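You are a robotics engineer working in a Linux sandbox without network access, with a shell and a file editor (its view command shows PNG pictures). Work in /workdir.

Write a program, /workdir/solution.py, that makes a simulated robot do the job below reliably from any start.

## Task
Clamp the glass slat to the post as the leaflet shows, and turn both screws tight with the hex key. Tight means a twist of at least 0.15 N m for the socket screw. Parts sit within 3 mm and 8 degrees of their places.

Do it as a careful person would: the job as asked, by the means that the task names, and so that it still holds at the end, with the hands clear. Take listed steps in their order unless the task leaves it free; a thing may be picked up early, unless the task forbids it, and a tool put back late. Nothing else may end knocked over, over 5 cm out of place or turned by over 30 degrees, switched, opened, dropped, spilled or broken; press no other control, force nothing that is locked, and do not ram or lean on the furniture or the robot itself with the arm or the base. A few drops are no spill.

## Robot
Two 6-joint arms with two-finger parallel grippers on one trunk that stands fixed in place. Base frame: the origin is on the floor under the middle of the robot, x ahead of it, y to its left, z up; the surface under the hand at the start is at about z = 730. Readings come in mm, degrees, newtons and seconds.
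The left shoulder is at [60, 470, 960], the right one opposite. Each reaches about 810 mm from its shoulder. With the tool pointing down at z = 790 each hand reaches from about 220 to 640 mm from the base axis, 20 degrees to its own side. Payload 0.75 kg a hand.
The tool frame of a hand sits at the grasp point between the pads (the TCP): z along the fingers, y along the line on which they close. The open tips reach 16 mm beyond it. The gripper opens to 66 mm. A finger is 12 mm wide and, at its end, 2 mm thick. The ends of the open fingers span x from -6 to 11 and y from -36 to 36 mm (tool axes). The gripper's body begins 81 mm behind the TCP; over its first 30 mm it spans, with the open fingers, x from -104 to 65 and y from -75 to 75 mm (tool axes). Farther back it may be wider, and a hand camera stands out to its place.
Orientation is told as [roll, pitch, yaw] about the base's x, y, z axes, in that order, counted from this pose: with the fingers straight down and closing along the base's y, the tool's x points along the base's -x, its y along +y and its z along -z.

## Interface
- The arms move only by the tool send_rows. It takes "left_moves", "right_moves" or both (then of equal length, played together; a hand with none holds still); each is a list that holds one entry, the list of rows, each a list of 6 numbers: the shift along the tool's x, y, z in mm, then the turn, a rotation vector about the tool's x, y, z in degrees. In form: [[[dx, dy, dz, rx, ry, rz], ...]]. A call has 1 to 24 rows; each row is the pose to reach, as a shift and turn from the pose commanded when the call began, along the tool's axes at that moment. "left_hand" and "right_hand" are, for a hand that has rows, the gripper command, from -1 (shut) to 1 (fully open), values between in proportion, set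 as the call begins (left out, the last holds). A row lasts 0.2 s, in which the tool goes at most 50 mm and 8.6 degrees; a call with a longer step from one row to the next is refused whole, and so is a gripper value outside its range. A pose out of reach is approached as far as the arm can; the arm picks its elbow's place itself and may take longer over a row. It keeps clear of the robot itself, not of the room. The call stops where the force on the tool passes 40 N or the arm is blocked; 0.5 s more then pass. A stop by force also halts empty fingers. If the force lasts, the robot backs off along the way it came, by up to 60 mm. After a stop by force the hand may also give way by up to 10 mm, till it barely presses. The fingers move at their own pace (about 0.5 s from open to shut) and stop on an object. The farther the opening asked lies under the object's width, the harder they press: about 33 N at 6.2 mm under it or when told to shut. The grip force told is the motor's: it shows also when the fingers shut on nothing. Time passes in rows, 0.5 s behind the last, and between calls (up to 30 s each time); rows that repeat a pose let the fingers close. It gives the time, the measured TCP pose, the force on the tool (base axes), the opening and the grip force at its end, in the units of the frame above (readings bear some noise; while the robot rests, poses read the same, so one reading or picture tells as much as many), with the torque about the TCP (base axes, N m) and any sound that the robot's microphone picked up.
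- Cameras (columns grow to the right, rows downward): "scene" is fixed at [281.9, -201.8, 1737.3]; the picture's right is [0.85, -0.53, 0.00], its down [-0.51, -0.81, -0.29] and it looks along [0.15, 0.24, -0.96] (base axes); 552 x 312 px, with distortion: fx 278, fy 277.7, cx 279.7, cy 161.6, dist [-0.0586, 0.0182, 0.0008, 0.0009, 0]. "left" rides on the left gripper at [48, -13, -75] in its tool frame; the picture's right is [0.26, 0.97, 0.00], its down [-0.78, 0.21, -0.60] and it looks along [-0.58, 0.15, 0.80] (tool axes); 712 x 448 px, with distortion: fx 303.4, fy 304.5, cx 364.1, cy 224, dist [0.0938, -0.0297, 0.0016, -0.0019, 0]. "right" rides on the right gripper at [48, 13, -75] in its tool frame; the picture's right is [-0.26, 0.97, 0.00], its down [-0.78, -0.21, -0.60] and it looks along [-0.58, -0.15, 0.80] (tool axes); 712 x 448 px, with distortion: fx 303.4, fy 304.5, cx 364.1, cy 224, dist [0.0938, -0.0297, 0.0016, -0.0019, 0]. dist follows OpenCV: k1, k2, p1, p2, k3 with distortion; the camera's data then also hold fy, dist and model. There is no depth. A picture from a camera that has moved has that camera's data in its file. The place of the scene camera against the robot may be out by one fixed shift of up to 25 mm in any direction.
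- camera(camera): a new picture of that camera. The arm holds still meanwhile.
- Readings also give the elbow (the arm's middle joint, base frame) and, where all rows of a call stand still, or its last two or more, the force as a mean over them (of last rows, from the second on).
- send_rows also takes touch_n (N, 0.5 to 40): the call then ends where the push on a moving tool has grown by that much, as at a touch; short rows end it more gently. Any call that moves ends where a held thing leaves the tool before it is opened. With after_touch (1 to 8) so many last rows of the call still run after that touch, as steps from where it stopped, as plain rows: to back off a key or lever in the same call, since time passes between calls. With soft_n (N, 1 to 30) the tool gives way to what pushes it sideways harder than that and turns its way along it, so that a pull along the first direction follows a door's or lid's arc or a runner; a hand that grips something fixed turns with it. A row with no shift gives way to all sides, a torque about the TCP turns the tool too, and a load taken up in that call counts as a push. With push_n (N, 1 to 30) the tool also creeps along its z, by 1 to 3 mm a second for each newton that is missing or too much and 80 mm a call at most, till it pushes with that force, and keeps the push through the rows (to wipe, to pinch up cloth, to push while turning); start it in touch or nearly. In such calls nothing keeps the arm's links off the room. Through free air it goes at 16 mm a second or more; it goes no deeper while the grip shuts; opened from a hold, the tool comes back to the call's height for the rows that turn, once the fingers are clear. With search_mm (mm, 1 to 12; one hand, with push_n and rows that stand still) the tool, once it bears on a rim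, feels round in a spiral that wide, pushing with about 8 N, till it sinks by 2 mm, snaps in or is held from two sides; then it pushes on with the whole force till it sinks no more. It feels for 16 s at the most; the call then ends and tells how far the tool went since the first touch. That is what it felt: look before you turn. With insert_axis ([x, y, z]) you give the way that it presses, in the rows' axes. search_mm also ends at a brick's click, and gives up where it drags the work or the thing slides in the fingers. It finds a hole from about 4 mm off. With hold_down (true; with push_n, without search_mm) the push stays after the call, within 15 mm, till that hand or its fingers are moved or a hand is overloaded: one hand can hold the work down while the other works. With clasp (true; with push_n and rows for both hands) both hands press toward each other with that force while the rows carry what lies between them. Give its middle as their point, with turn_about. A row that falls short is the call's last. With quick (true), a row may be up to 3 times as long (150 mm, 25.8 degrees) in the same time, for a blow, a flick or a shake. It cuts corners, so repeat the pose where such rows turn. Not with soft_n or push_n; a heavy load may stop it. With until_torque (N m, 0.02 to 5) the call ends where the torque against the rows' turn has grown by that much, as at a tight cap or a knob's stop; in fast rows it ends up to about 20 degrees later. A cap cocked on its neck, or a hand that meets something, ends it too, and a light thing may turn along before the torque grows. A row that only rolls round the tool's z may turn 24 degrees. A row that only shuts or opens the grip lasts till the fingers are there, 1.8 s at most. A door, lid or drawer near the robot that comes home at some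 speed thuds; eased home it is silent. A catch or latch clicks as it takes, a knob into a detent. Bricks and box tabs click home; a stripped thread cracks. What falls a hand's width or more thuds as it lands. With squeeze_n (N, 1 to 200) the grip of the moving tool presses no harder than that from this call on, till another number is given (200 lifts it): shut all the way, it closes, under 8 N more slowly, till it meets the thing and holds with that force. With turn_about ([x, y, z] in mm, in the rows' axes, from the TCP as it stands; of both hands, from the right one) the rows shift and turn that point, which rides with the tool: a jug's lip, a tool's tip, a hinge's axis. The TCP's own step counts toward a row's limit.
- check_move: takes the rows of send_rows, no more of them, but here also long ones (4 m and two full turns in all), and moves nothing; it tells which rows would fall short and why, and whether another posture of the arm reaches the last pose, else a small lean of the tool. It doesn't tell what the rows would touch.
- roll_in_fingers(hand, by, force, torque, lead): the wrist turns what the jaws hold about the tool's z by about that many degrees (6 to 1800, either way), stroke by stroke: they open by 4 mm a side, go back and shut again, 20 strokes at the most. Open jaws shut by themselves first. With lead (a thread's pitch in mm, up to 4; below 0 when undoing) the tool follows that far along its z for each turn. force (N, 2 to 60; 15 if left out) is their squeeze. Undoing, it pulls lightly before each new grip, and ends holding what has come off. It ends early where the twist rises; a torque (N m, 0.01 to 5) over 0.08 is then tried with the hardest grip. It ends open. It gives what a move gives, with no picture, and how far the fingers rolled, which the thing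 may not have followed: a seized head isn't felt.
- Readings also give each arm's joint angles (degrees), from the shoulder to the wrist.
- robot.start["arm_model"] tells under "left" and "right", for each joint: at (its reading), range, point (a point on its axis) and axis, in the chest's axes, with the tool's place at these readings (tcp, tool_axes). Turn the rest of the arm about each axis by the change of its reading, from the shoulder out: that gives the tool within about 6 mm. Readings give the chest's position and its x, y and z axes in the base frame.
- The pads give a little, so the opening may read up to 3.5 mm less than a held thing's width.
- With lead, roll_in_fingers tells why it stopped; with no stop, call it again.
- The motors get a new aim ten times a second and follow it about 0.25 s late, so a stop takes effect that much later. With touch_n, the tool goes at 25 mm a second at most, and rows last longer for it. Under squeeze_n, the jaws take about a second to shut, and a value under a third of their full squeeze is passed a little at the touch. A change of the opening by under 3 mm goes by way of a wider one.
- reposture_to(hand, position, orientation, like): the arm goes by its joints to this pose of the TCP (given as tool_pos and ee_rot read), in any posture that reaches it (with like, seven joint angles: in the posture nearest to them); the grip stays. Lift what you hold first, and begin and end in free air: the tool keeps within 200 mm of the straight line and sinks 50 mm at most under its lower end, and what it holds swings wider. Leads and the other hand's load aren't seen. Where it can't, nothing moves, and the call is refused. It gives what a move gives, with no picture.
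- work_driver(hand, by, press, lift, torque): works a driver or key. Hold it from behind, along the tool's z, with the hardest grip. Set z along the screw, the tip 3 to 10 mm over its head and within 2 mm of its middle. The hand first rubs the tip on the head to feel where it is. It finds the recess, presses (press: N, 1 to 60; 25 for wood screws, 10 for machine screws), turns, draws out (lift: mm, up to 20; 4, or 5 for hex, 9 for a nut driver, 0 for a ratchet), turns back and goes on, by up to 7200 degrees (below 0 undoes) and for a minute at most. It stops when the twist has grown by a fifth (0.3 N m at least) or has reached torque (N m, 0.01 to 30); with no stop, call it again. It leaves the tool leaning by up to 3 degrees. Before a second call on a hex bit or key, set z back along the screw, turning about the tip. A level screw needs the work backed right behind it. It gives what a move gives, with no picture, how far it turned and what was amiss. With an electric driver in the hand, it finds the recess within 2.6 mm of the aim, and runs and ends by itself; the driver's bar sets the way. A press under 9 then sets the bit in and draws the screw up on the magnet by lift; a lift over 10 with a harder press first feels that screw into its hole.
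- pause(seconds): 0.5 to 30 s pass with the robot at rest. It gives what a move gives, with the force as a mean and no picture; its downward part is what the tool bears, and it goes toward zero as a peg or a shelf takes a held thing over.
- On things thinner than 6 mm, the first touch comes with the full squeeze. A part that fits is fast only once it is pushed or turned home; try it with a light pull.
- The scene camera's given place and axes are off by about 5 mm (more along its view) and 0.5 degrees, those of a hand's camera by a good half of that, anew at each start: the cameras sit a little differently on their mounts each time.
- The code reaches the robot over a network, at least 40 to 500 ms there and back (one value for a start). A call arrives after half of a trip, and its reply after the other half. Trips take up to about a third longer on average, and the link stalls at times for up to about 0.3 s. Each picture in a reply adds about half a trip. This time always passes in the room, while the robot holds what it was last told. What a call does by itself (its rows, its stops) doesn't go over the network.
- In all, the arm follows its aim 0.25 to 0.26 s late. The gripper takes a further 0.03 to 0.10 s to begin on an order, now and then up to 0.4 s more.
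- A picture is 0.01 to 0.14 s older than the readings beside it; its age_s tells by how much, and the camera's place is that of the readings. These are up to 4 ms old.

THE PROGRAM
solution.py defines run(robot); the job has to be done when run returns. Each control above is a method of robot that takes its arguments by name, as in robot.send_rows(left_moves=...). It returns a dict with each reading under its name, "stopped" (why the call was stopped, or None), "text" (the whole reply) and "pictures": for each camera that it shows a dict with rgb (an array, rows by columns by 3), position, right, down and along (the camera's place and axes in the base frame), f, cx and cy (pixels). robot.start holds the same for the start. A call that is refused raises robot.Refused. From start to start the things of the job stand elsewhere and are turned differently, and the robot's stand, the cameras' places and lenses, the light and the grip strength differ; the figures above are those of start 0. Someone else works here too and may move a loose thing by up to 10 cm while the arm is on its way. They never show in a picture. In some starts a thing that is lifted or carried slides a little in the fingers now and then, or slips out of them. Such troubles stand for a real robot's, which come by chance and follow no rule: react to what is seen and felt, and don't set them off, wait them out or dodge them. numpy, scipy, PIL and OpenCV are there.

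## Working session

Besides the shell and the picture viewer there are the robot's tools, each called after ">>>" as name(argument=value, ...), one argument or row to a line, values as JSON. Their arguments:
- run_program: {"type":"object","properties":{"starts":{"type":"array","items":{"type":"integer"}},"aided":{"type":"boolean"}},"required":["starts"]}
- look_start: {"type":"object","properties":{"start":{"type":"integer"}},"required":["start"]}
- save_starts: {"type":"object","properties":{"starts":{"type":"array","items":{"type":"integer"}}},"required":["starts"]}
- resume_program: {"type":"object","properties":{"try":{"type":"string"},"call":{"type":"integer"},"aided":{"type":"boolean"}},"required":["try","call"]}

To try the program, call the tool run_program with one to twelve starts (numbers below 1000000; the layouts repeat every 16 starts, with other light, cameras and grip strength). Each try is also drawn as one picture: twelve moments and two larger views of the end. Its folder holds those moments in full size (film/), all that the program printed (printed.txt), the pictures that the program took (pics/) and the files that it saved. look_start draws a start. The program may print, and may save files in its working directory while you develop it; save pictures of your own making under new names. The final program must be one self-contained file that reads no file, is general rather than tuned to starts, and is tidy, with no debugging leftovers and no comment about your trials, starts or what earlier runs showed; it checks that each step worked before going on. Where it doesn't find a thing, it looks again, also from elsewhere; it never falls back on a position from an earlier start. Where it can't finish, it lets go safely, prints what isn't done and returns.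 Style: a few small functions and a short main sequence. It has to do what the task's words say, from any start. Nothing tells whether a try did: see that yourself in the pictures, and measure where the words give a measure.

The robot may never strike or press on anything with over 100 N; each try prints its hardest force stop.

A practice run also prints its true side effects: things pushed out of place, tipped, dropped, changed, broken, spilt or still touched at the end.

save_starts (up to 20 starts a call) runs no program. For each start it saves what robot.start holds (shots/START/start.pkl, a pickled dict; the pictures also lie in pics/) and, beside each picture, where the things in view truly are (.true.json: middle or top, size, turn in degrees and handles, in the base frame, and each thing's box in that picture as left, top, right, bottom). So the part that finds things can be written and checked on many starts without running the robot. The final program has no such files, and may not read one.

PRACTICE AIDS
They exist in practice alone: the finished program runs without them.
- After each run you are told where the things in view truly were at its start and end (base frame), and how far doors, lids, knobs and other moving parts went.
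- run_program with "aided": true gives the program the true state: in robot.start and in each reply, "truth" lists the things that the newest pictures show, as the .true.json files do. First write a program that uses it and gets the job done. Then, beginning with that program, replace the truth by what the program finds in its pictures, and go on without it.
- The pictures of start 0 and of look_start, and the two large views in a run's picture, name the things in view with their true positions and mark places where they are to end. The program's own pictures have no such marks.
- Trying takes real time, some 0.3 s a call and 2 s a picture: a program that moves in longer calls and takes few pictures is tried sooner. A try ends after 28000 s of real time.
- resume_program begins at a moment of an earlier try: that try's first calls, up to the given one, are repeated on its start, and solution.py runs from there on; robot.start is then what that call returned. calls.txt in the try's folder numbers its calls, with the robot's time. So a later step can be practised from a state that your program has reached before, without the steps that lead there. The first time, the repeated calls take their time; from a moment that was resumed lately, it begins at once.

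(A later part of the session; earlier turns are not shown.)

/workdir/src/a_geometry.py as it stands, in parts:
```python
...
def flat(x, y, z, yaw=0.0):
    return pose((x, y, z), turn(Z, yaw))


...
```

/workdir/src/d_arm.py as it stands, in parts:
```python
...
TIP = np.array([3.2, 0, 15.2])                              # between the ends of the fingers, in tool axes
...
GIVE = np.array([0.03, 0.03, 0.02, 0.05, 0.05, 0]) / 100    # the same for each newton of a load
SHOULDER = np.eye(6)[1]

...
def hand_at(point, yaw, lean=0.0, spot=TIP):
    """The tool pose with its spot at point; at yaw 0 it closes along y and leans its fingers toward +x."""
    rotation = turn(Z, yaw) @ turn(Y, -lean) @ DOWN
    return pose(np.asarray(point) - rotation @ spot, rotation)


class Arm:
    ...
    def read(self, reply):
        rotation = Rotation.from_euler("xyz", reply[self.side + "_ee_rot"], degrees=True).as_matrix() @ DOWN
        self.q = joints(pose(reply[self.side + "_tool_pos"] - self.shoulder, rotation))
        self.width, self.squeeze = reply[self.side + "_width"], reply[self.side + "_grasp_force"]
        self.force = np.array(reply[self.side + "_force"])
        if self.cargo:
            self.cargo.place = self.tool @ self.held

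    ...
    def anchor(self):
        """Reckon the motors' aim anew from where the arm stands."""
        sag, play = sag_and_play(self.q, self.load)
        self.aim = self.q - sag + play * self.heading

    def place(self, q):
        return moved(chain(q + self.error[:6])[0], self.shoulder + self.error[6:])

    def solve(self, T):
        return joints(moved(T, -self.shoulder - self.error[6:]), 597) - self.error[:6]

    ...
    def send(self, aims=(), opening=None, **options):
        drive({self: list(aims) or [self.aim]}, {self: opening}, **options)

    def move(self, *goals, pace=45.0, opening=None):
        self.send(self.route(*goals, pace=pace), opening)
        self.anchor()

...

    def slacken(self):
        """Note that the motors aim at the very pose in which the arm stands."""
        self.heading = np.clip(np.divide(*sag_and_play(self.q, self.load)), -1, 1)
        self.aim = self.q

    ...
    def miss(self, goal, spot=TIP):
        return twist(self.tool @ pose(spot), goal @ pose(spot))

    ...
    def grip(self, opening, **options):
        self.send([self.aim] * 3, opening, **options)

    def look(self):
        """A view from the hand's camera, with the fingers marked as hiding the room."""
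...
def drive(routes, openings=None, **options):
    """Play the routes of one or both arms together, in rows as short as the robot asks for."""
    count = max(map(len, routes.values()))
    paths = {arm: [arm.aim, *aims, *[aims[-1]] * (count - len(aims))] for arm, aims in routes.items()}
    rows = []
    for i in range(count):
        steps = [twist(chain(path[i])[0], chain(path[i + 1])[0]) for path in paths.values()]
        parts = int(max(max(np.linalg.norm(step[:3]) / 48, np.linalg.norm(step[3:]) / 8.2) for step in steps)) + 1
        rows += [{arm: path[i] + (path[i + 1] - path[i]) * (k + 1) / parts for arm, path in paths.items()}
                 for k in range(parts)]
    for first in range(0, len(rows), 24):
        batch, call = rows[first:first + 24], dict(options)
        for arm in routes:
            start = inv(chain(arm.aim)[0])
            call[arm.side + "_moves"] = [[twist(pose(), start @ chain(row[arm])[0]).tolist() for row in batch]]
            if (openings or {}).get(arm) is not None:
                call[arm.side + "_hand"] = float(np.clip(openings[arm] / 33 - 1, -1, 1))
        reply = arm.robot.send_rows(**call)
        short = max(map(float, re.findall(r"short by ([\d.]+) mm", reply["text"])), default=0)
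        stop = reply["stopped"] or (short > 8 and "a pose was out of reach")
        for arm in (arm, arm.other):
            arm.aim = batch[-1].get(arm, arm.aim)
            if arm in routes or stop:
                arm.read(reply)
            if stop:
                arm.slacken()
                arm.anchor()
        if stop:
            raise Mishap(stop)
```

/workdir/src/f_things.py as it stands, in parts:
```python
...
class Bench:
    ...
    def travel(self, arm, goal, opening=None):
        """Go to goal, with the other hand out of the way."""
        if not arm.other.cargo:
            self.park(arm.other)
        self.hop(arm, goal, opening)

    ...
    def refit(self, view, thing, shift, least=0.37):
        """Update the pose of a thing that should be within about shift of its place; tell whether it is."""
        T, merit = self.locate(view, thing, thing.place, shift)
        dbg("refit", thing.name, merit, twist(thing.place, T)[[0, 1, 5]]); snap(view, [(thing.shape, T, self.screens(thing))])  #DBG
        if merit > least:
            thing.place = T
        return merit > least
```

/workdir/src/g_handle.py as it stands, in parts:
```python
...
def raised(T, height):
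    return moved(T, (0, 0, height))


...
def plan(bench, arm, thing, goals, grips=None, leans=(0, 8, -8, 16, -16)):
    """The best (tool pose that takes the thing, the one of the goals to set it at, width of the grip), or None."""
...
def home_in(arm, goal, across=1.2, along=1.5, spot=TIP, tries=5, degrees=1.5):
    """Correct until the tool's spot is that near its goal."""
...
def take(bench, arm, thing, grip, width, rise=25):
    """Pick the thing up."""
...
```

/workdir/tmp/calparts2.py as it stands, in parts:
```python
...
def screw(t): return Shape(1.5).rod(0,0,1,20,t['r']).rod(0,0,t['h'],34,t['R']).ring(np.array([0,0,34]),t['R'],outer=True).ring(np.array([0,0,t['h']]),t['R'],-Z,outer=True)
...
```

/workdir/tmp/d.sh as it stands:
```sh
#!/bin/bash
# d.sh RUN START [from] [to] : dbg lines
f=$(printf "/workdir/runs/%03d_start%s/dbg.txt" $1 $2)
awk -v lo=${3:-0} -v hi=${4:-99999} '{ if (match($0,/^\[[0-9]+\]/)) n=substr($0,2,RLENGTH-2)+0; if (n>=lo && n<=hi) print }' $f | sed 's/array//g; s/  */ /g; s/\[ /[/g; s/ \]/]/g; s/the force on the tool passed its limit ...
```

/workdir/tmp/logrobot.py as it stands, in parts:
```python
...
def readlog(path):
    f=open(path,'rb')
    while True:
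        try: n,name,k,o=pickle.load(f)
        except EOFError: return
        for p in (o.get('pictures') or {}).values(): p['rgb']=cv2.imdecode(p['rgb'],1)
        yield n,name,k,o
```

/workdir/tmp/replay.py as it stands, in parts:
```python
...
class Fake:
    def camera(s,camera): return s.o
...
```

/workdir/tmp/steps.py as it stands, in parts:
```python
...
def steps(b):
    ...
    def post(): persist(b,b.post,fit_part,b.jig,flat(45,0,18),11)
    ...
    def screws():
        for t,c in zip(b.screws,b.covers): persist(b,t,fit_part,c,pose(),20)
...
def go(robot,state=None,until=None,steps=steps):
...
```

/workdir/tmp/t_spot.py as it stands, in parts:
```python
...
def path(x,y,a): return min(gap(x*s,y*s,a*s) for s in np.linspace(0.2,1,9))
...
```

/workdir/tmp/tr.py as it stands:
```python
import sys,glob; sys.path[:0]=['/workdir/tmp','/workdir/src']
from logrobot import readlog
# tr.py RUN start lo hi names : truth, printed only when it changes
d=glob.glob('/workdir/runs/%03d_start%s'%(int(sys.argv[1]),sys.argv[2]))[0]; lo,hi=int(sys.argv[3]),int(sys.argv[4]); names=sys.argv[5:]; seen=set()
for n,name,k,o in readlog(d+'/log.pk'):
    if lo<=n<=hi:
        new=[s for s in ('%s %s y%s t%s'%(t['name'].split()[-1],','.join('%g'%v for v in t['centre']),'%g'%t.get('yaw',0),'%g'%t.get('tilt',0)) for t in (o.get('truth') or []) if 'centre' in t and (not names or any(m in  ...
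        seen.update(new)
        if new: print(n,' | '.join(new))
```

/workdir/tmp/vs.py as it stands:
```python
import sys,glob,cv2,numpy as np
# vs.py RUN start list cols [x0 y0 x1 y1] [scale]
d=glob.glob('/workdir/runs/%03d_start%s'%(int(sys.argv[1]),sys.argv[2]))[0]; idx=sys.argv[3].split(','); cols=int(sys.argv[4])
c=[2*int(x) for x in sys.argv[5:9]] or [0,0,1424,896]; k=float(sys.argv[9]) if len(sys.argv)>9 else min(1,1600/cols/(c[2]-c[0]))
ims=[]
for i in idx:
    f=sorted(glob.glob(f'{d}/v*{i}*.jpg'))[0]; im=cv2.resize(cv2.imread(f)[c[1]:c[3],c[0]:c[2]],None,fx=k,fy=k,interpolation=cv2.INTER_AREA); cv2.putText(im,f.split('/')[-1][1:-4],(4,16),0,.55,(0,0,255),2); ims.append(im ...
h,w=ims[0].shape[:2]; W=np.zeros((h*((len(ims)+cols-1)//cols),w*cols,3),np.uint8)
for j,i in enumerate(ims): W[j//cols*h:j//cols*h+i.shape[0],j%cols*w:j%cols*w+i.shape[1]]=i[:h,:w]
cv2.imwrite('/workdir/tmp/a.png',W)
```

>>> resume_program(
  try="033_start0",
  call=308,
  aided=true,
)

```text
start 0: the program ran to its end; ended at 882 s after 192 calls; force stops 0; side effects: none; picture: runs/035_start0/film.png
truly, at the start (base frame, mm): clamp post middle [352.0, 10.0, 762.0], turned -90.0 degrees; glass slat middle [408.0, 225.0, 758.0], turned 0.0 degrees; safety pin middle [373.0, -194.0, 754.0], turned 137.0 degrees; rubber pad middle [338.0, 325.0, 753.0], turned -90.0 degrees; clamp cover middle [495.0, 374.0, 751.0], turned 139.0 degrees; safety pin middle [298.0, -214.0, 754.0], turned 16.0 degrees; rubber pad middle [408.0, 325.0, 753.0], turned -90.0 degrees; clamp cover middle [405.0, 393.0, 751.0], turned -45.0 degrees; socket screw middle [412.0, -358.0, 759.0], turned 58.0 degrees; socket screw middle [420.0, -183.0, 759.0], turned -8.0 degrees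; hex key middle [523.0, -240.0, 796.0], turned -90.0 degrees; cream job board middle [463.0, 10.0, 758.0], turned -90.0 degrees; clamping jig middle [533.0, 10.0, 759.0], turned -90.0 degrees
truly, at the end (base frame, mm): clamp post middle [525.0, 338.0, 780.0], turned -90.0 degrees; glass slat middle [475.0, 339.0, 780.0], turned -90.0 degrees; clamp cover middle [504.0, 400.0, 790.0], turned -88.0 degrees; hex key middle [499.0, 87.0, 796.0], turned -89.0 degrees; clamping jig middle [509.0, 337.0, 759.0], turned -90.0 degrees; cream job board middle [439.0, 338.0, 758.0], turned -90.0 degrees; leaflet middle [799.0, -53.0, 863.0], turned -84.0 degrees; cloth middle [552.0, -561.0, 741.0]
```

```bash
cd /workdir; W=330 tmp/d.sh 35 0 | grep -v "  off\|  open\|  width\|  lift\|reach"
```

```text
[311] refit cover 0.67 [1.6 -5.7 0.1]
[313] refit cover 0.7 [0.18 0.38 0.27]
[317] width 43.4 44
[318] gripped 0.52 [-0.63 0.29 0.14 0.13 0.51 -1.16]
[319] lift [1.89 -2.48 -1.67 -0.04 0.1 -0.05]
[322] hold cover 0.49 0.54 43.4 [-0.41 0.05 0.71 0.09 -4.19 -0.36]
[322] refit post 0.59 [-0.51 0.25 -0.33]
[324] hold cover 0.57 0.57 43.4 [0.03 0.01 0.01 -0.02 0.04 -0.11]
[324] refit post 0.62 [-0.61 -0.43 -0.08]
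[326] hover [-0.23 -0.05 0.77 0.06 0.07 0.02]
[327] feel 2.2 [0.84 -0.61 2.91 -0.26 -0.31 0.04] [-0.9 1.6 4.6]
[329] home [-0.22 -0.09 -0.58 -0.24 0.09 0.15] [-0.7 1.1 9.8]
[329] trim [-0.22 -0.09 -0.58 -0.24 0.09 0.15]
[331] open 66.1 [2.4 -0.8 0.3] [511.57 279.72 803.61]
[332] off [1.47 -1.23 -1.31 -0.17 0.03 0.06]
[333] refit post 0.57 [0.76 0.96 0.23]
[333] refit cover 0.47 [-1.31 0.6 -0.42]
[333] fitted cover [-2.31 -0.22 0. -0.01 0. -0.65]
[335] refit cover 0.62 [1.29 -4.83 0.47]
[337] refit cover 0.61 [0.08 0.36 -0.13]
[341] width 43.8 44
[342] gripped 0.67 [0.8 0.12 -0.04 0.18 0.01 -0.28]
[343] lift [-2.71 -0.36 -1.58 -0.07 0.53 0.32]
[346] hold cover 0.65 0.65 43.8 [-0.29 -0.18 -0.01 -0.11 -0.15 0.]
[346] refit post 0.5 [-0.07 -0.66 0.17]
[348] hold cover 0.62 0.62 43.8 [-0.03 0.01 -0. -0.02 -0.04 0.04]
[348] refit post 0.5 [-0.08 -0.25 -0.]
[352] hover [1.52 0.72 1.26 -0.03 0.01 -0.06]
[353] feel 2.2 [1.79 1.08 0.23 -0.13 -0.18 0.06] [-4.7 0.5 5.7]
[354] feel 3.2 [0.94 1. 0.42 -0.32 -0.08 0.21] [1.8 -0.8 10.2]
[355] feel 4.4 [-1.04 -0.59 0.91 -0.81 0.34 0.05] [6.4 -1.1 8.9]
[356] feel 0 [0.04 0.33 0.91 -0.72 0.14 0.02] [0.3 1. 9.7]
[360] hold cover 0.64 0.64 43.8 [0.06 -0.01 -0.01 -0.04 -0.24 0.23]
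[360] refit post 0.51 [-0.48 0.43 0.07]
[362] hold cover 0.59 0.59 43.8 [0.03 0. 0.04 -0.02 0.12 0.12]
[362] refit post 0.51 [0.24 -0.24 -0.23]
[365] hover [0.4 0.8 0.65 -0.01 -0.07 -0.18]
[366] feel 2.2 [1.36 0.51 2.87 -0.23 -0.76 -0.23] [-3.7 0.7 1.3]
[368] home [1.25 0.31 0.52 -0.29 0.14 -0.17] [-5.4 -0.2 5.7]
[369] trim [-0.64 0.29 0.34 -0.1 0.14 -0.23]
[371] open 65.9 [-3.9 0.7 0.5] [513.81 403.58 801.19]
[372] off [-0.01 -0.77 -1.36 -0.27 0.22 -0.08]
[373] refit post 0.55 [1.28 0.03 -0.3]
[373] refit cover 0.6 [1.34 -0.04 1.06]
[373] fitted cover [-0.27 -0.25 -0.02 -0. -0. 1.36]
[373] MARK covers
[375] refit screw 0.74 [2.33 -4.29 0.09]
[377] refit screw 0.74 [-0.09 -0.08 -0.15]
[381] width 11.7 13
[382] gripped 0.76 [-0.55 0.13 0.01 -0.01 -0.47 0.01]
[383] lift [-0.91 1.25 -2.68 0.17 0.1 0.03]
[386] hold screw 0.76 0.76 11.7 [-0.12 0.07 -0.01 -0.11 -0.15 -0.]
[386] refit cover 0.49 [0.19 0.77 -0.03]
[388] hold screw 0.52 0.52 11.7 [0. 0.19 -0.01 -0.23 0.01 -0.]
[388] refit cover 0.48 [0.35 -0.42 0.39]
[391] hover [-0.29 0.68 -0.53 -0.01 -0.01 -0.04]
[392] feel 2.2 [-0.23 1.32 3.68 -0.21 -0.37 -0.04] [-5.4 2. 0.7]
[394] feel 3.2 [1.9 -0.58 6.14 -0.73 -0.75 0.26] [-1.9 -0.3 1.5]
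[396] home [2.3 -0.08 0.26 -0.32 -0.14 0.13] [-3.6 1.4 1.1]
[396] thread [4.64 -0.73 0.26 -0.31 -0.14 0.] [-3.6 1.4 1.1]
[397] thread [1.3 -0.24 0.27 -0.03 0.39 0.41] [-3.3 1.6 0.2]
[398] thread [0.94 -0.22 1.79 -0.09 0.63 -0.28] [1.6 -0.1 4.6]
[400] open 37.7 [1.9 -0.6 2.5] [517.9 279.26 815.71]
[401] off [-1.38 1.41 -3.33 0.04 0.42 -0.05]
[402] refit cover 0.64 [2.14 -0.49 0.31]
[402] refit screw 0.55 [1.57 -0.99 -0.15]
[402] fitted screw [-0.57 -0.49 0. 0. -0. -0.46]
[405] refit screw 0.72 [3.64 -3.79 -0.03]
[407] refit screw 0.71 [0.08 -0.3 -0.29]
[415] width 12.2 13
[416] gripped 0.75 [-1.93 -0.43 0.04 0.28 -0.53 -0.09]
[417] lift [-1.04 1.35 -3.73 0.2 0.25 0.]
[420] hold screw 0.76 0.76 11.7 [0.28 0.17 0.02 -0.08 0.09 0.]
[420] refit cover 0.63 [-0.1 -0.56 0.08]
[422] hold screw 0.74 0.74 11.7 [-0.14 0.1 0.02 -0.04 -0.28 0.]
[422] refit cover 0.53 [-0.09 0.13 -0.47]
[426] hover [0.67 -1.02 -0.36 -0.37 -0.05 -0.06]
[427] feel 2.2 [2.27 -1.07 1.56 -0.47 -0.55 -0.17] [-3.8 0.3 5.6]
[429] feel 3.2 [2.51 -0.84 6.81 -0.46 -0.85 -0.06] [-2.1 0.9 0.9]
[431] home [0.57 1.92 -0.15 0.5 -0.08 0.25] [-1.5 -0.2 1.]
[431] thread [1.04 2.59 -0.12 0.5 -0.08 -0.] [-1.5 -0.2 1.]
[432] thread [1.93 -0.17 0.68 -0.41 -0.17 0.26] [-3.1 0.4 1.]
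[433] thread [1.1 0.22 2.52 -0.21 0.04 -0.2] [-3.2 0.2 0.2]
[435] open 37.4 [-0.9 1.1 2.] [515.52 403.29 818.45]
[436] off [-3.19 1.89 -5.51 0.22 1. 0.41]
[437] refit cover 0.7 [-1.42 1.74 2.09]
[437] refit screw 0.47 [-0.94 0.54 -0.17]
[437] fitted screw [0.48 -1.19 0. 0. 0. -2.27]
[437] MARK screws
[439] refit key 0.6 [7.16 -3.01 2.53]
[441] refit key 0.46 [-0.19 -0.14 -0.92]
[449] width 17.0 18
[450] gripped 0.7 [-2.36 -0.41 -0.01 0.08 -0.29 -0.32]
[451] lift [-0.95 1.28 -9.18 0.9 0.7 -0.2]
[451] MARK key
[454] hold key 0.55 0.55 17.0 [-0.25 -0.6 0. 0.25 -0.12 0.36]
[454] refit post 0.62 [-0.27 0.01 0.23]
[456] hold key 0.55 0.55 17.0 [-0.13 -0.05 -0. 0.01 -0.06 0.1]
[456] refit post 0.56 [0.5 0.19 0.01]
[462] key [-0.65 0.02 -4.84 0.14 0.15 0.22] [-2.29 -1.06 103.96] [0.01 0.01 -1.]
[463] ! work_driver the bit has left its recess | turned: 30.0 stopped: the bit has left its recess
[463] driven [-6.56 26.2 18.7 13.8 6.72 64.25] [6.7 -2.1 -0.7] 17.0 {'stopped': 'the bit has left its recess', 'time': 795.0, 'turned': 30.0}
[467] hold key 0.52 0.52 17.0 [-0.9 -0.66 -0.08 0.41 -0.53 -0.04]
[467] refit post 0.58 [-0.08 -0.22 -0.04]
[469] hold key 0.6 0.6 17.0 [-0.39 -0.73 -0.03 0.42 -0.25 0.08]
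[469] refit post 0.62 [-0.41 0.32 -0.27]
[471] key [0.58 -0.25 -5.76 0. 0.16 -0.1] [-3.58 -2.45 103.84] [0.02 0.02 -1.]
[472] ! work_driver the bit has slid off the head | turned: 0.0 stopped: the bit has slid off the head
[472] driven [-38.49 15.75 0.42 8.3 37.08 4.8] [0.2 -0.3 -5.4] 17.0 {'stopped': 'the bit has slid off the head', 'time': 828.9, 'turned': 0.0}
[476] hold key 0.43 0.43 17.0 [0.64 0.32 0.07 -0.18 0.31 0.16]
[476] refit key's stand 0.16 [-0.5 -0.34 -0.23]
[478] hold key 0.51 0.51 17.0 [0.69 0.34 0.09 -0.2 0.38 -0.01]
[478] refit key's stand 0.08 [1.85 -0.94 -6.94]
[482] hover [1.24 -0.55 -0.52 -0.24 -0.24 0.1]
[483] feel 2.2 [1.45 -0.35 2.06 -0.34 -0.44 0.12] [-9.6 8.1 9.1]
[485] feel 3.2 [0.24 1.36 2.17 -0.34 -0.13 -0.09] [-8.9 8.8 8.4]
[487] feel 4.4 [-0.02 0.66 2.57 -0.34 -0.14 0.12] [6.4 -8.1 17.8]
[489] feel 0 [-0.24 -0.75 3.1 -0.84 -0.03 0.11] [6.7 -6.3 20.5]
[491] home [1.54 0.47 -30.7 -0.04 -0.45 0.19] [-11.4 9.9 -2.2]
[493] home [-0.02 0.19 -17.23 -0.24 -0.24 -0.06] [2.9 -4.3 2.6]
[495] home [0.44 0.07 -5.73 -0.13 -0.35 -0.01] [-11.1 9.4 -1.1]
[497] home [0.28 1.66 2.67 -0.13 -0.15 0.12] [1.3 -3.7 4.7]
[499] open 43.1 [-4.2 4.3 1.9] [495.86 90.56 839.42]
[500] off [-1.62 1.07 -4.04 0.21 0.38 0.34]
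[500] MARK tight
[500] cpu 15.59
```

```bash
cd /workdir; python3 tmp/tr.py 35 0 386 500 screw key | cut -c1-120 | awk 'NR%1==0' | paste -sd' ' | cut -c1-3500; python3 tmp/vs.py 35 0 0402,0437,0450,0456h,0467h,0478 3 200 20 520 330
```

```text
386 screw 520,277,846 y22 t1 | key 499,87,796 y-90 t0 387 screw 518,276,825 y22 t1 389 screw 518,277,818 y22 t1 390 screw 519,277,817 y22 t1 391 screw 519,276,819 y22 t1 392 screw 518,275,813 y22 t1 393 screw 517,277,811 y22 t2 394 screw 516,277,811 y22 t2 395 screw 518,275,804 y22 t0 396 screw 516,276,797 y22 t1 397 screw 519,276,797 y21 t4 398 screw 520,276,796 y22 t0 399 screw 520,276,795 y21 t0 400 screw 520,276,796 y21 t0 405 screw 388,-30,759 y58 t0 414 screw 389,-30,759 y58 t2 415 screw 389,-31,759 y58 t2 417 screw 390,-32,788 y58 t2 418 screw 390,-31,870 y59 t1 419 screw 523,401,847 y98 t1 420 screw 523,401,846 y98 t1 421 screw 521,400,827 y99 t1 423 screw 519,399,818 y99 t1 424 screw 523,397,818 y98 t1 425 screw 523,400,820 y98 t1 426 screw 521,400,820 y98 t1 427 screw 519,400,816 y99 t1 428 screw 519,400,811 y98 t2 430 screw 522,397,804 y98 t1 431 screw 520,398,798 y98 t1 432 screw 520,400,797 y92 t2 433 screw 521,400,796 y92 t0 434 screw 521,400,795 y92 t0 448 key 498,87,798 y-90 t1 449 key 498,86,798 y-90 t1 451 key 500,85,867 y-89 t2 452 key 498,86,871 y-89 t1 453 key 519,280,902 y-16 t1 455 key 519,275,878 y-15 t1 457 key 517,277,872 y-15 t2 458 key 520,276,877 y-15 t1 459 key 518,277,874 y-15 t1 460 key 518,277,875 y-15 t1 461 key 521,276,877 y-15 t1 462 key 519,277,875 y-15 t1 463 key 529,265,849 y-79 t14 464 key 530,265,875 y-79 t14 465 key 531,264,907 y-79 t14 466 key 516,400,901 y-15 t1 468 key 521,400,878 y-14 t2 470 key 518,404,874 y-14 t2 471 key 518,402,876 y-15 t2 472 key 524,395,856 y-21 t36 473 key 528,396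,886 y-20 t37 474 key 527,396,923 y-20 t37 475 key 497,90,870 y-90 t2 477 key 500,89,855 y-89 t2 479 key 499,89,841 y-89 t2 480 key 503,87,851 y-89 t2 481 key 500,88,842 y-89 t2 482 key 499,89,845 y-89 t2 483 key 498,89,841 y-89 t2 484 key 498,88,841 y-89 t2 485 key 499,88,841 y-89 t2 488 key 499,89,841 y-89 t1 490 key 499,86,840 y-90 t1 491 key 498,88,829 y-89 t1 492 key 499,88,820 y-89 t1 493 key 499,88,816 y-89 t1 494 key 499,87,807 y-89 t1 495 key 499,88,804 y-89 t1 496 key 499,86,801 y-89 t1 497 key 499,87,796 y-89 t1 498 key 499,86,796 y-89 t1 499 key 499,87,796 y-89 t0
```

View /workdir/tmp/a.png

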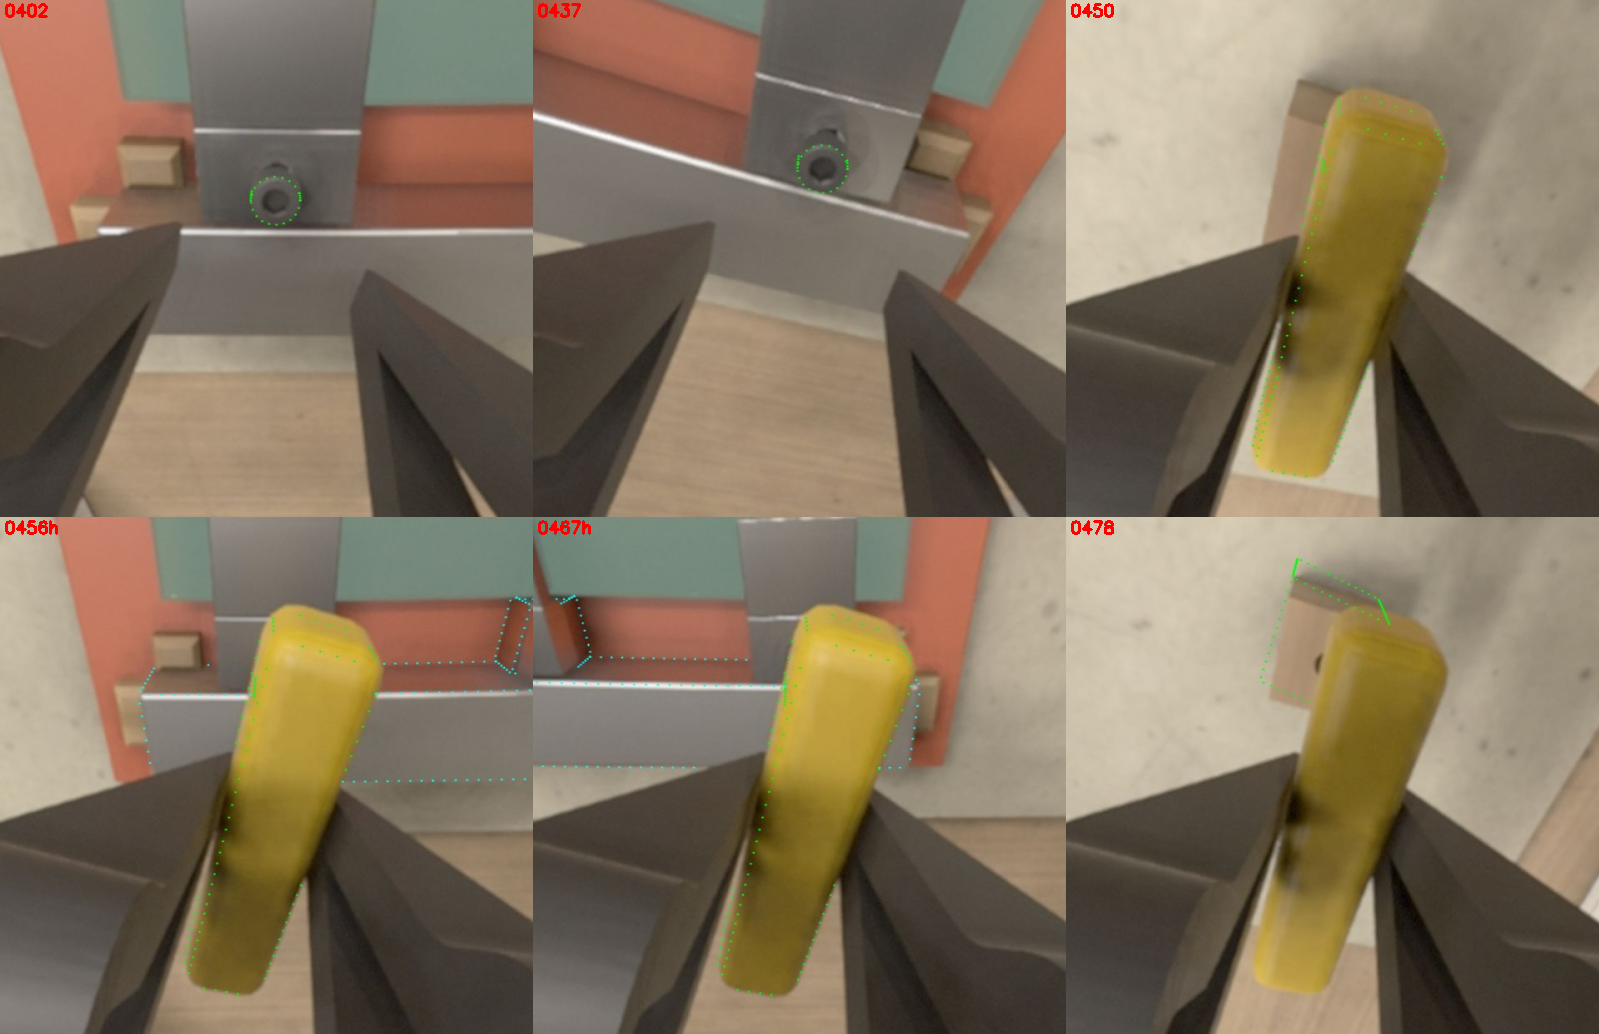

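```bash
cd /workdir
cat > tmp/exp_key.py <<'E'
from steps import *
def where_of(b,screw,z): return flat(-33,62*np.sign((inv(b.post.place)@screw.place)[1,3]),z)
def run_down(b,arm,screw):
    w=where_of(b,screw,45.5)
    tops=[w@hand_at((0,0,0),yaw,0,spot=(0,0,TIP[2])) for yaw in range(0,360,15)]
    top=min(tops,key=lambda T:abs(arm.solve(b.post.place@T)[5]))
    b.travel(arm,raised(b.post.place@top,35),opening=24)
    b.refit(arm.look(),b.post,1)
    tool=b.post.place@top
    arm.move(raised(tool,12),pace=5); home_in(arm,raised(tool,12),1.5,2); arm.move(tool,pace=3); home_in(arm,tool,0.7,1,tries=6,degrees=1)
    dbg('at',arm.miss(tool))
    for _ in range(2):
        r=b.robot.roll_in_fingers(hand='left',by=1500,force=8,lead=1.25)
        arm.read(r); arm.anchor(); dbg('rolled',arm.miss(tool),r['left_moment'],arm.width,{k:v for k,v in r.items() if not k.startswith(("left","right","chest","truth","text","pictures"))})
        arm.look()
        if 'twist' in r['text'] or r['stopped']: break
    arm.move(raised(arm.tool,40),pace=5); arm.look()
def steps2(b):
    base=steps(b)[:-1]
    def down():
        for s in b.screws: run_down(b,b.left,s)
    def key():
        arm=b.left;key=b.key
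        key.place,grip,_,width=plan(b,arm,key,[b.screws[0].place@flat(0,0,34,yaw) for yaw in range(0,360,15)],leans=(0,))
        take(b,arm,key,grip,width,60)
    return base+[down,key]
E
cat > solution.py <<'E'
import sys; sys.path[:0]=['/workdir/tmp','/workdir/src']
from exp_key import *
def run(robot): go(robot,'035_start0/state_0437_screws',steps=steps2)
E
python3 -c "import solution"
```

```text
(no output)
```

>>> resume_program(
  try="035_start0",
  call=437,
  aided=true,
)

```text
start 0: the program ran to its end; ended at 865 s after 44 calls; force stops 0; side effects: glass key is still touched; picture: runs/036_start0/film.png
truly, at the start (base frame, mm): clamp post middle [352.0, 10.0, 762.0], turned -90.0 degrees; glass slat middle [408.0, 225.0, 758.0], turned 0.0 degrees; safety pin middle [373.0, -194.0, 754.0], turned 137.0 degrees; rubber pad middle [338.0, 325.0, 753.0], turned -90.0 degrees; clamp cover middle [495.0, 374.0, 751.0], turned 139.0 degrees; safety pin middle [298.0, -214.0, 754.0], turned 16.0 degrees; rubber pad middle [408.0, 325.0, 753.0], turned -90.0 degrees; clamp cover middle [405.0, 393.0, 751.0], turned -45.0 degrees; socket screw middle [412.0, -358.0, 759.0], turned 58.0 degrees; socket screw middle [420.0, -183.0, 759.0], turned -8.0 degrees; hex key middle [523.0, -240.0, 796.0], turned -90.0 degrees; cream job board middle [463.0, 10.0, 758.0], turned -90.0 degrees; clamping jig middle [533.0, 10.0, 759.0], turned -90.0 degrees
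truly, at the end (base frame, mm): clamp post middle [524.0, 341.0, 787.0], turned -90.0 degrees; glass slat middle [474.0, 341.0, 785.0], turned -90.0 degrees; clamp cover middle [502.0, 402.0, 799.0], turned -90.0 degrees; hex key middle [499.0, 88.0, 845.0], turned -90.0 degrees; clamping jig middle [509.0, 337.0, 759.0], turned -90.0 degrees; cream job board middle [439.0, 338.0, 758.0], turned -90.0 degrees; leaflet middle [799.0, -53.0, 863.0], turned -84.0 degrees; cloth middle [552.0, -561.0, 741.0]
```

```bash
cd /workdir; W=400 tmp/d.sh 36 0 | grep -v "  off\|  open\|  width"; python3 tmp/tr.py 36 0 437 500 screw post key | cut -c1-160
```

```text
[439] refit post 0.62 [-0.6 -0.6 0.1]
[444] at [-0.2 0.24 -0.19 0.04 -0.19 -0.14]
[445] ! roll_in_fingers the force on the tool changed by as much as was asked; the commanded pose is now the measured one | stopped: the force on the tool changed by as much as was asked; the commanded pose is now the measured one fingers rolled: 160.0 strokes: 2
[445] rolled [-8.62 -0.48 4.38 -1.47 1.02 113.47] [0.13, -0.02, -0.02] 66.0 {'stopped': 'the force on the tool changed by as much as was asked; the commanded pose is now the measured one', 'time': 788.5, 'fingers rolled': 160.0, 'strokes': 2}
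[452] refit post 0.66 [0.34 -0.58 0.09]
[462] at [-0.96 -0.4 -1.03 0.04 0.43 -0.03]
[463] ! roll_in_fingers the arm has no room for the strokes | fingers rolled: 173.0 strokes: 5 stopped: the arm has no room for the strokes
[463] rolled [-6.12 0.5 -2.52 0.21 2.06 -176.67] [-0.07, -0.16, 0.0] 11.6 {'stopped': 'the arm has no room for the strokes', 'time': 839.6, 'fingers rolled': 173.0, 'strokes': 5}
[466] MARK down
[468] refit key 0.61 [7.01 -0.09 2.14]
[470] refit key 0.64 [0.09 -2.13 -0.48]
[477] reach key [-0.04 0.47 -0.84 0.14 0.1 0.27]
[479] width 16.6 18
[480] gripped 0.55 [0.04 -0.15 0.05 -0.18 0.15 -0.01]
[481] lift [0.16 -0.72 -4.73 0.19 0.3 -0.08]
[481] MARK key
[481] cpu 2.71
437 post 525,337,780 y-90 t0 | screw 521,399,796 y128 t0 | screw 520,275,796 y21 t0 | key 499,87,796 y-90 t0
445 screw 521,275,796 y-139 t0
463 screw 521,399,795 y-38 t0
465 post 524,340,796 y-90 t9 | screw 519,399,821 y-34 t9 | screw 519,276,802 y-139 t9
467 post 524,341,787 y-90 t4 | screw 520,402,805 y-34 t4 | screw 519,278,798 y-139 t4
481 key 499,88,845 y-90 t1
```

```bash
cd /workdir
python3 - <<'E'
def sub(path,a,b,n=1):
    s=open(path).read(); assert a in s,(path,a); open(path,'w').write(s.replace(a,b) if n==0 else s.replace(a,b,n))
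d='src/d_arm.py'
sub(d,'''        parts = int(max(max(np.linalg.norm(step[:3]) / 48, np.linalg.norm(step[3:]) / 8.2) for step in steps)) + 1
''','''        most = 8.2 if any((path[i] - path[i + 1])[:5].any() for path in paths.values()) else 23
        parts = int(max(max(np.linalg.norm(step[:3]) / 48, np.linalg.norm(step[3:]) / most) for step in steps)) + 1
''')
sub(d,'''        self.force = np.array(reply[self.side + "_force"])
''','''        self.force, self.torque = np.array(reply[self.side + "_force"]), reply[self.side + "_moment"][2]
''')
sub(d,"SHOULDER = np.eye(6)[1]","SHOULDER, ROLL = np.eye(6)[[1, 5]]")
sub(d,'''    def slacken(self):''','''    def roll(self, angle, pace=22, **options):
        """Turn the last joint alone to this angle."""
        change = angle - self.aim[5]
        rows = int(abs(change) / pace) + 1
        self.heading[5] = np.sign(change)
        self.send([self.aim + ROLL * change * (row + 1) / rows for row in range(rows)], **options)

    def slacken(self):''')
E
cat > tmp/exp_key.py <<'E'
from steps import *
def where_of(b,screw,z): return flat(-33,62*np.sign((inv(b.post.place)@screw.place)[1,3]),z)
def wound_back(arm,T):
    "T turned about its z so that the last joint is near its low end"
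    return T@flat(0,0,0,-152-arm.solve(T)[5])
def run_down(b,arm,screw):
    w=where_of(b,screw,44)@hand_at((0,0,0),0,0,spot=(0,0,TIP[2]))
    b.travel(arm,raised(b.post.place@w,35),opening=24)
    b.refit(arm.look(),b.post,1)
    tool=wound_back(arm,b.post.place@w); spot=np.array([0,0,TIP[2]])
    arm.move(raised(tool,14),pace=8); home_in(arm,raised(tool,14),1.5,2,spot); arm.move(tool,pace=3)
    for _ in range(5):
        home_in(arm,tool,0.9,1.2,spot,5,2)
        m=arm.miss(tool,spot)
        arm.grip(0,squeeze_n=6); w0=arm.width
        arm.roll(152); dbg('rolled',m,arm.miss(tool,spot)[:3],w0,arm.width,arm.squeeze,arm.torque,arm.aim[5]-arm.q[5],arm.force)
        arm.grip(24); arm.roll(-152); dbg('  back',arm.torque,arm.aim[5]-arm.q[5])
    arm.move(raised(arm.tool,40),pace=5); arm.look()
def steps2(b):
    base=steps(b)[:-1]
    def down():
        for s in b.screws: run_down(b,b.left,s)
    def key():
        arm=b.left;key=b.key
        key.place,grip,_,width=plan(b,arm,key,[b.screws[0].place@flat(0,0,34,yaw) for yaw in range(0,360,15)],leans=(0,))
        take(b,arm,key,grip,width,60)
    return base+[down,key]
E
python3 -c "import solution"
```

```text
(no output)
```

>>> resume_program(
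  try="035_start0",
  call=437,
  aided=true,
)

```text
start 0: the program ran to its end; ended at 923 s after 89 calls; force stops 0; side effects: glass key is still touched; picture: runs/037_start0/film.png
truly, at the start (base frame, mm): clamp post middle [352.0, 10.0, 762.0], turned -90.0 degrees; glass slat middle [408.0, 225.0, 758.0], turned 0.0 degrees; safety pin middle [373.0, -194.0, 754.0], turned 137.0 degrees; rubber pad middle [338.0, 325.0, 753.0], turned -90.0 degrees; clamp cover middle [495.0, 374.0, 751.0], turned 139.0 degrees; safety pin middle [298.0, -214.0, 754.0], turned 16.0 degrees; rubber pad middle [408.0, 325.0, 753.0], turned -90.0 degrees; clamp cover middle [405.0, 393.0, 751.0], turned -45.0 degrees; socket screw middle [412.0, -358.0, 759.0], turned 58.0 degrees; socket screw middle [420.0, -183.0, 759.0], turned -8.0 degrees; hex key middle [523.0, -240.0, 796.0], turned -90.0 degrees; cream job board middle [463.0, 10.0, 758.0], turned -90.0 degrees; clamping jig middle [533.0, 10.0, 759.0], turned -90.0 degrees
truly, at the end (base frame, mm): clamp post middle [523.0, 337.0, 780.0], turned -90.0 degrees; glass slat middle [474.0, 337.0, 780.0], turned -90.0 degrees; clamp cover middle [502.0, 399.0, 790.0], turned -90.0 degrees; hex key middle [499.0, 85.0, 869.0], turned -89.0 degrees; clamping jig middle [508.0, 337.0, 759.0], turned -90.0 degrees; cream job board middle [439.0, 338.0, 758.0], turned -90.0 degrees; leaflet middle [799.0, -53.0, 863.0], turned -84.0 degrees; cloth middle [552.0, -561.0, 741.0]
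```

```bash
cd /workdir; W=400 tmp/d.sh 37 0 | grep -v "  off\|  open\|  width"; python3 tmp/tr.py 37 0 437 530 screw | cut -c1-160 | paste -sd' '
```

```text
[439] refit post 0.66 [-0.5 -0.6 0.]
[448] rolled [0.24 0.57 1.1 -0.19 0.05 0.05] [-3.15 2.83 -3.41] 12.8 12.7 4.7 0.03 0.48 [-2.9 0.4 -2.5]
[450] back -0.01 -0.6
[456] rolled [-0.38 0.09 -0.04 0.13 0.3 0.06] [2.43 0.67 -0.02] 12.8 12.7 6.3 0.07 0.65 [4.8 -2.4 5.3]
[458] back -0.03 -0.81
[462] rolled [-0.44 0.22 1.02 -0.05 0.05 -0.35] [0.13 0.11 1.16] 12.4 12.5 7.2 0.04 0.36 [-2.3 -0.7 -0.2]
[464] back -0.03 -0.92
[467] rolled [0.3 -0.63 0.37 -0.17 -0.45 -0.05] [-0.17 0.04 0.47] 12.2 12.2 5.8 0.03 0.76 [6.6 -2.5 3.2]
[469] back 0.07 -0.45
[471] rolled [0.33 -0.14 0.68 -0.21 -0.25 0.55] [1.06 0.04 0.77] 12.5 12.4 6.9 -0.03 0.77 [1.8 -1.3 0.3]
[473] back 0.03 -0.91
[477] refit post 0.63 [-1.43 -0.97 0.2]
[487] rolled [-0.21 0.14 0.07 0.11 -0.2 0.03] [0.01 -0.75 -0.] 12.7 12.7 6.5 0.02 0.63 [7.6 -0.8 -0.9]
[489] back 0.0 -0.62
[492] rolled [-0.07 -0.14 -1.1 0.15 0.03 -0.17] [-0.43 -0.14 -0.98] 12.3 12.4 7.2 0.02 0.76 [3.1 0.1 -0.2]
[494] back 0.0 -0.48
[496] rolled [0.06 0.36 -0.78 0.12 0.3 0.44] [0.1 -0.23 -0.79] 12.3 12.4 7.6 0.02 0.7 [-1.3 0.1 -0.1]
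[498] back 0.0 -1.0
[501] rolled [-0.58 0.62 -0.98 0.01 0.38 -0.27] [-0.75 -0.59 0.93] 12.0 12.3 7.3 0.0 0.95 [0.8 -0.6 1.4]
[503] back 0.01 -0.74
[507] rolled [0.15 -0.05 0.38 0.09 -0.05 -0.16] [-0.1 0.17 -0.39] 12.3 12.5 7.8 0.07 0.54 [4.3 0.7 -0.9]
[509] back -0.03 -0.69
[511] MARK down
[515] refit key 0.59 [7.08 -0.22 2.34]
[517] refit key 0.45 [0.15 0.2 0.05]
[522] reach key [-0.03 0.63 0.69 -0.07 -0.07 0.11]
[524] width 16.7 18
[525] gripped 0.55 [-3.41 0.23 -0.02 -0.24 -0.16 0.61]
[526] lift [-0.48 1.53 -13.11 0.7 1. 0.08]
[526] MARK key
[526] cpu 3.49
437 screw 521,399,796 y128 t0 | screw 520,275,796 y21 t0 447 screw 521,275,796 y21 t0 448 screw 521,399,796 y129 t0 | screw 522,273,800 y82 t1 449 screw 521,275,796 y72 t0 456 screw 520,399,796 y128 t0 | screw 520,275,795 y146 t0 461 screw 520,275,795 y147 t0 462 screw 520,275,793 y-156 t0 466 screw 520,275,793 y-155 t0 467 screw 519,275,792 y-94 t0 471 screw 519,275,791 y-34 t0 486 screw 519,399,796 y128 t0 487 screw 519,399,795 y-174 t0 488 screw 520,399,795 y-175 t0 491 screw 519,399,795 y-175 t0 492 screw 519,399,794 y-116 t0 495 screw 519,399,794 y-113 t0 496 screw 519,399,793 y-54 t0 497 screw 519,399,793 y-55 t0 501 screw 519,399,792 y2 t0 506 screw 519,399,792 y6 t0 507 screw 519,399,791 y70 t0
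```

```bash
cd /workdir; python3 - <<'E'
import sys; sys.path[:0]=['/workdir/tmp','/workdir/src']
from logrobot import readlog
for n,name,k,o in readlog('runs/037_start0/log.pk'):
    if n==515: print([t for t in o['truth'] if 'key' in t['name']])
E
python3 tmp/vs.py 37 0 0515,0517,0525 3 230 20 500 330; sed -n 1,30p tmp/dev.py
```

```text
[{'name': 'hex key', 'centre': [499.0, 87.0, 796.0], 'size': [76.0, 18.0, 108.0], 'yaw': -90.0, 'tilt': 0, 'foot_top_z': [742.0, 850.0]}]
import sys,pickle,glob,json
sys.path.insert(0,'/workdir/src')
from b_vision import *
np.set_printoptions(suppress=True,precision=2,linewidth=200)
def draw(v,items,scale=1,crop=None,gamma=0.7):
    im=(255*(v.rgb/255.)**gamma).astype(np.uint8)
    x0,y0=0,0
    if crop: x0,y0=crop[:2]; im=im[crop[1]:crop[3],crop[0]:crop[2]]
    im=cv2.resize(im,None,fx=scale,fy=scale,interpolation=cv2.INTER_CUBIC)
    cols=[(0,255,0),(0,255,255),(255,0,255),(255,255,0),(0,128,255)]
    for j,it in enumerate(items):
        _,px,n,w=v.edges_of(*it)
        for p in px: cv2.circle(im,tuple(np.int32(((p-[x0,y0]+.5)*scale-.5)*16)),10 if scale<3 else 16,cols[j%5],-1,cv2.LINE_AA,4)
    return im
def save(ims,cols=2,name='/workdir/tmp/a.png'):
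    h=max(i.shape[0] for i in ims); w=max(i.shape[1] for i in ims)
    W=np.zeros((h*((len(ims)+cols-1)//cols),w*cols,3),np.uint8)
    for k,i in enumerate(ims): W[k//cols*h:k//cols*h+i.shape[0],k%cols*w:k%cols*w+i.shape[1]]=i
    cv2.imwrite(name,W[...,::-1])
def toolpose(st,s): return pose(st[s+'_tool_pos'],Rotation.from_euler('xyz',st[s+'_ee_rot'],degrees=True).as_matrix()@np.diag([-1.,1,-1]))
def logpics(path):
    log=pickle.load(open(path,'rb')); out=[]
    if isinstance(log[0],dict): return [(L['side'],L['state'],L['pic'],L['truth']) for L in log]
    st=log[0][2]
    for n,k,o,note in log:
        if n=='camera': out.append((k['camera'],st,o['pictures'][k['camera']],o.get('truth')))
        elif 'left_tool_pos' in o: st=o
    return out
MOUNT={s:pose((48,sg*13,-75),Rotation.from_euler('ZXZ',[-90+sg*14.84,36.62,180],degrees=True).as_matrix()) for s,sg in (('left',-1),('right',1))}
def finger_shape(w):
```

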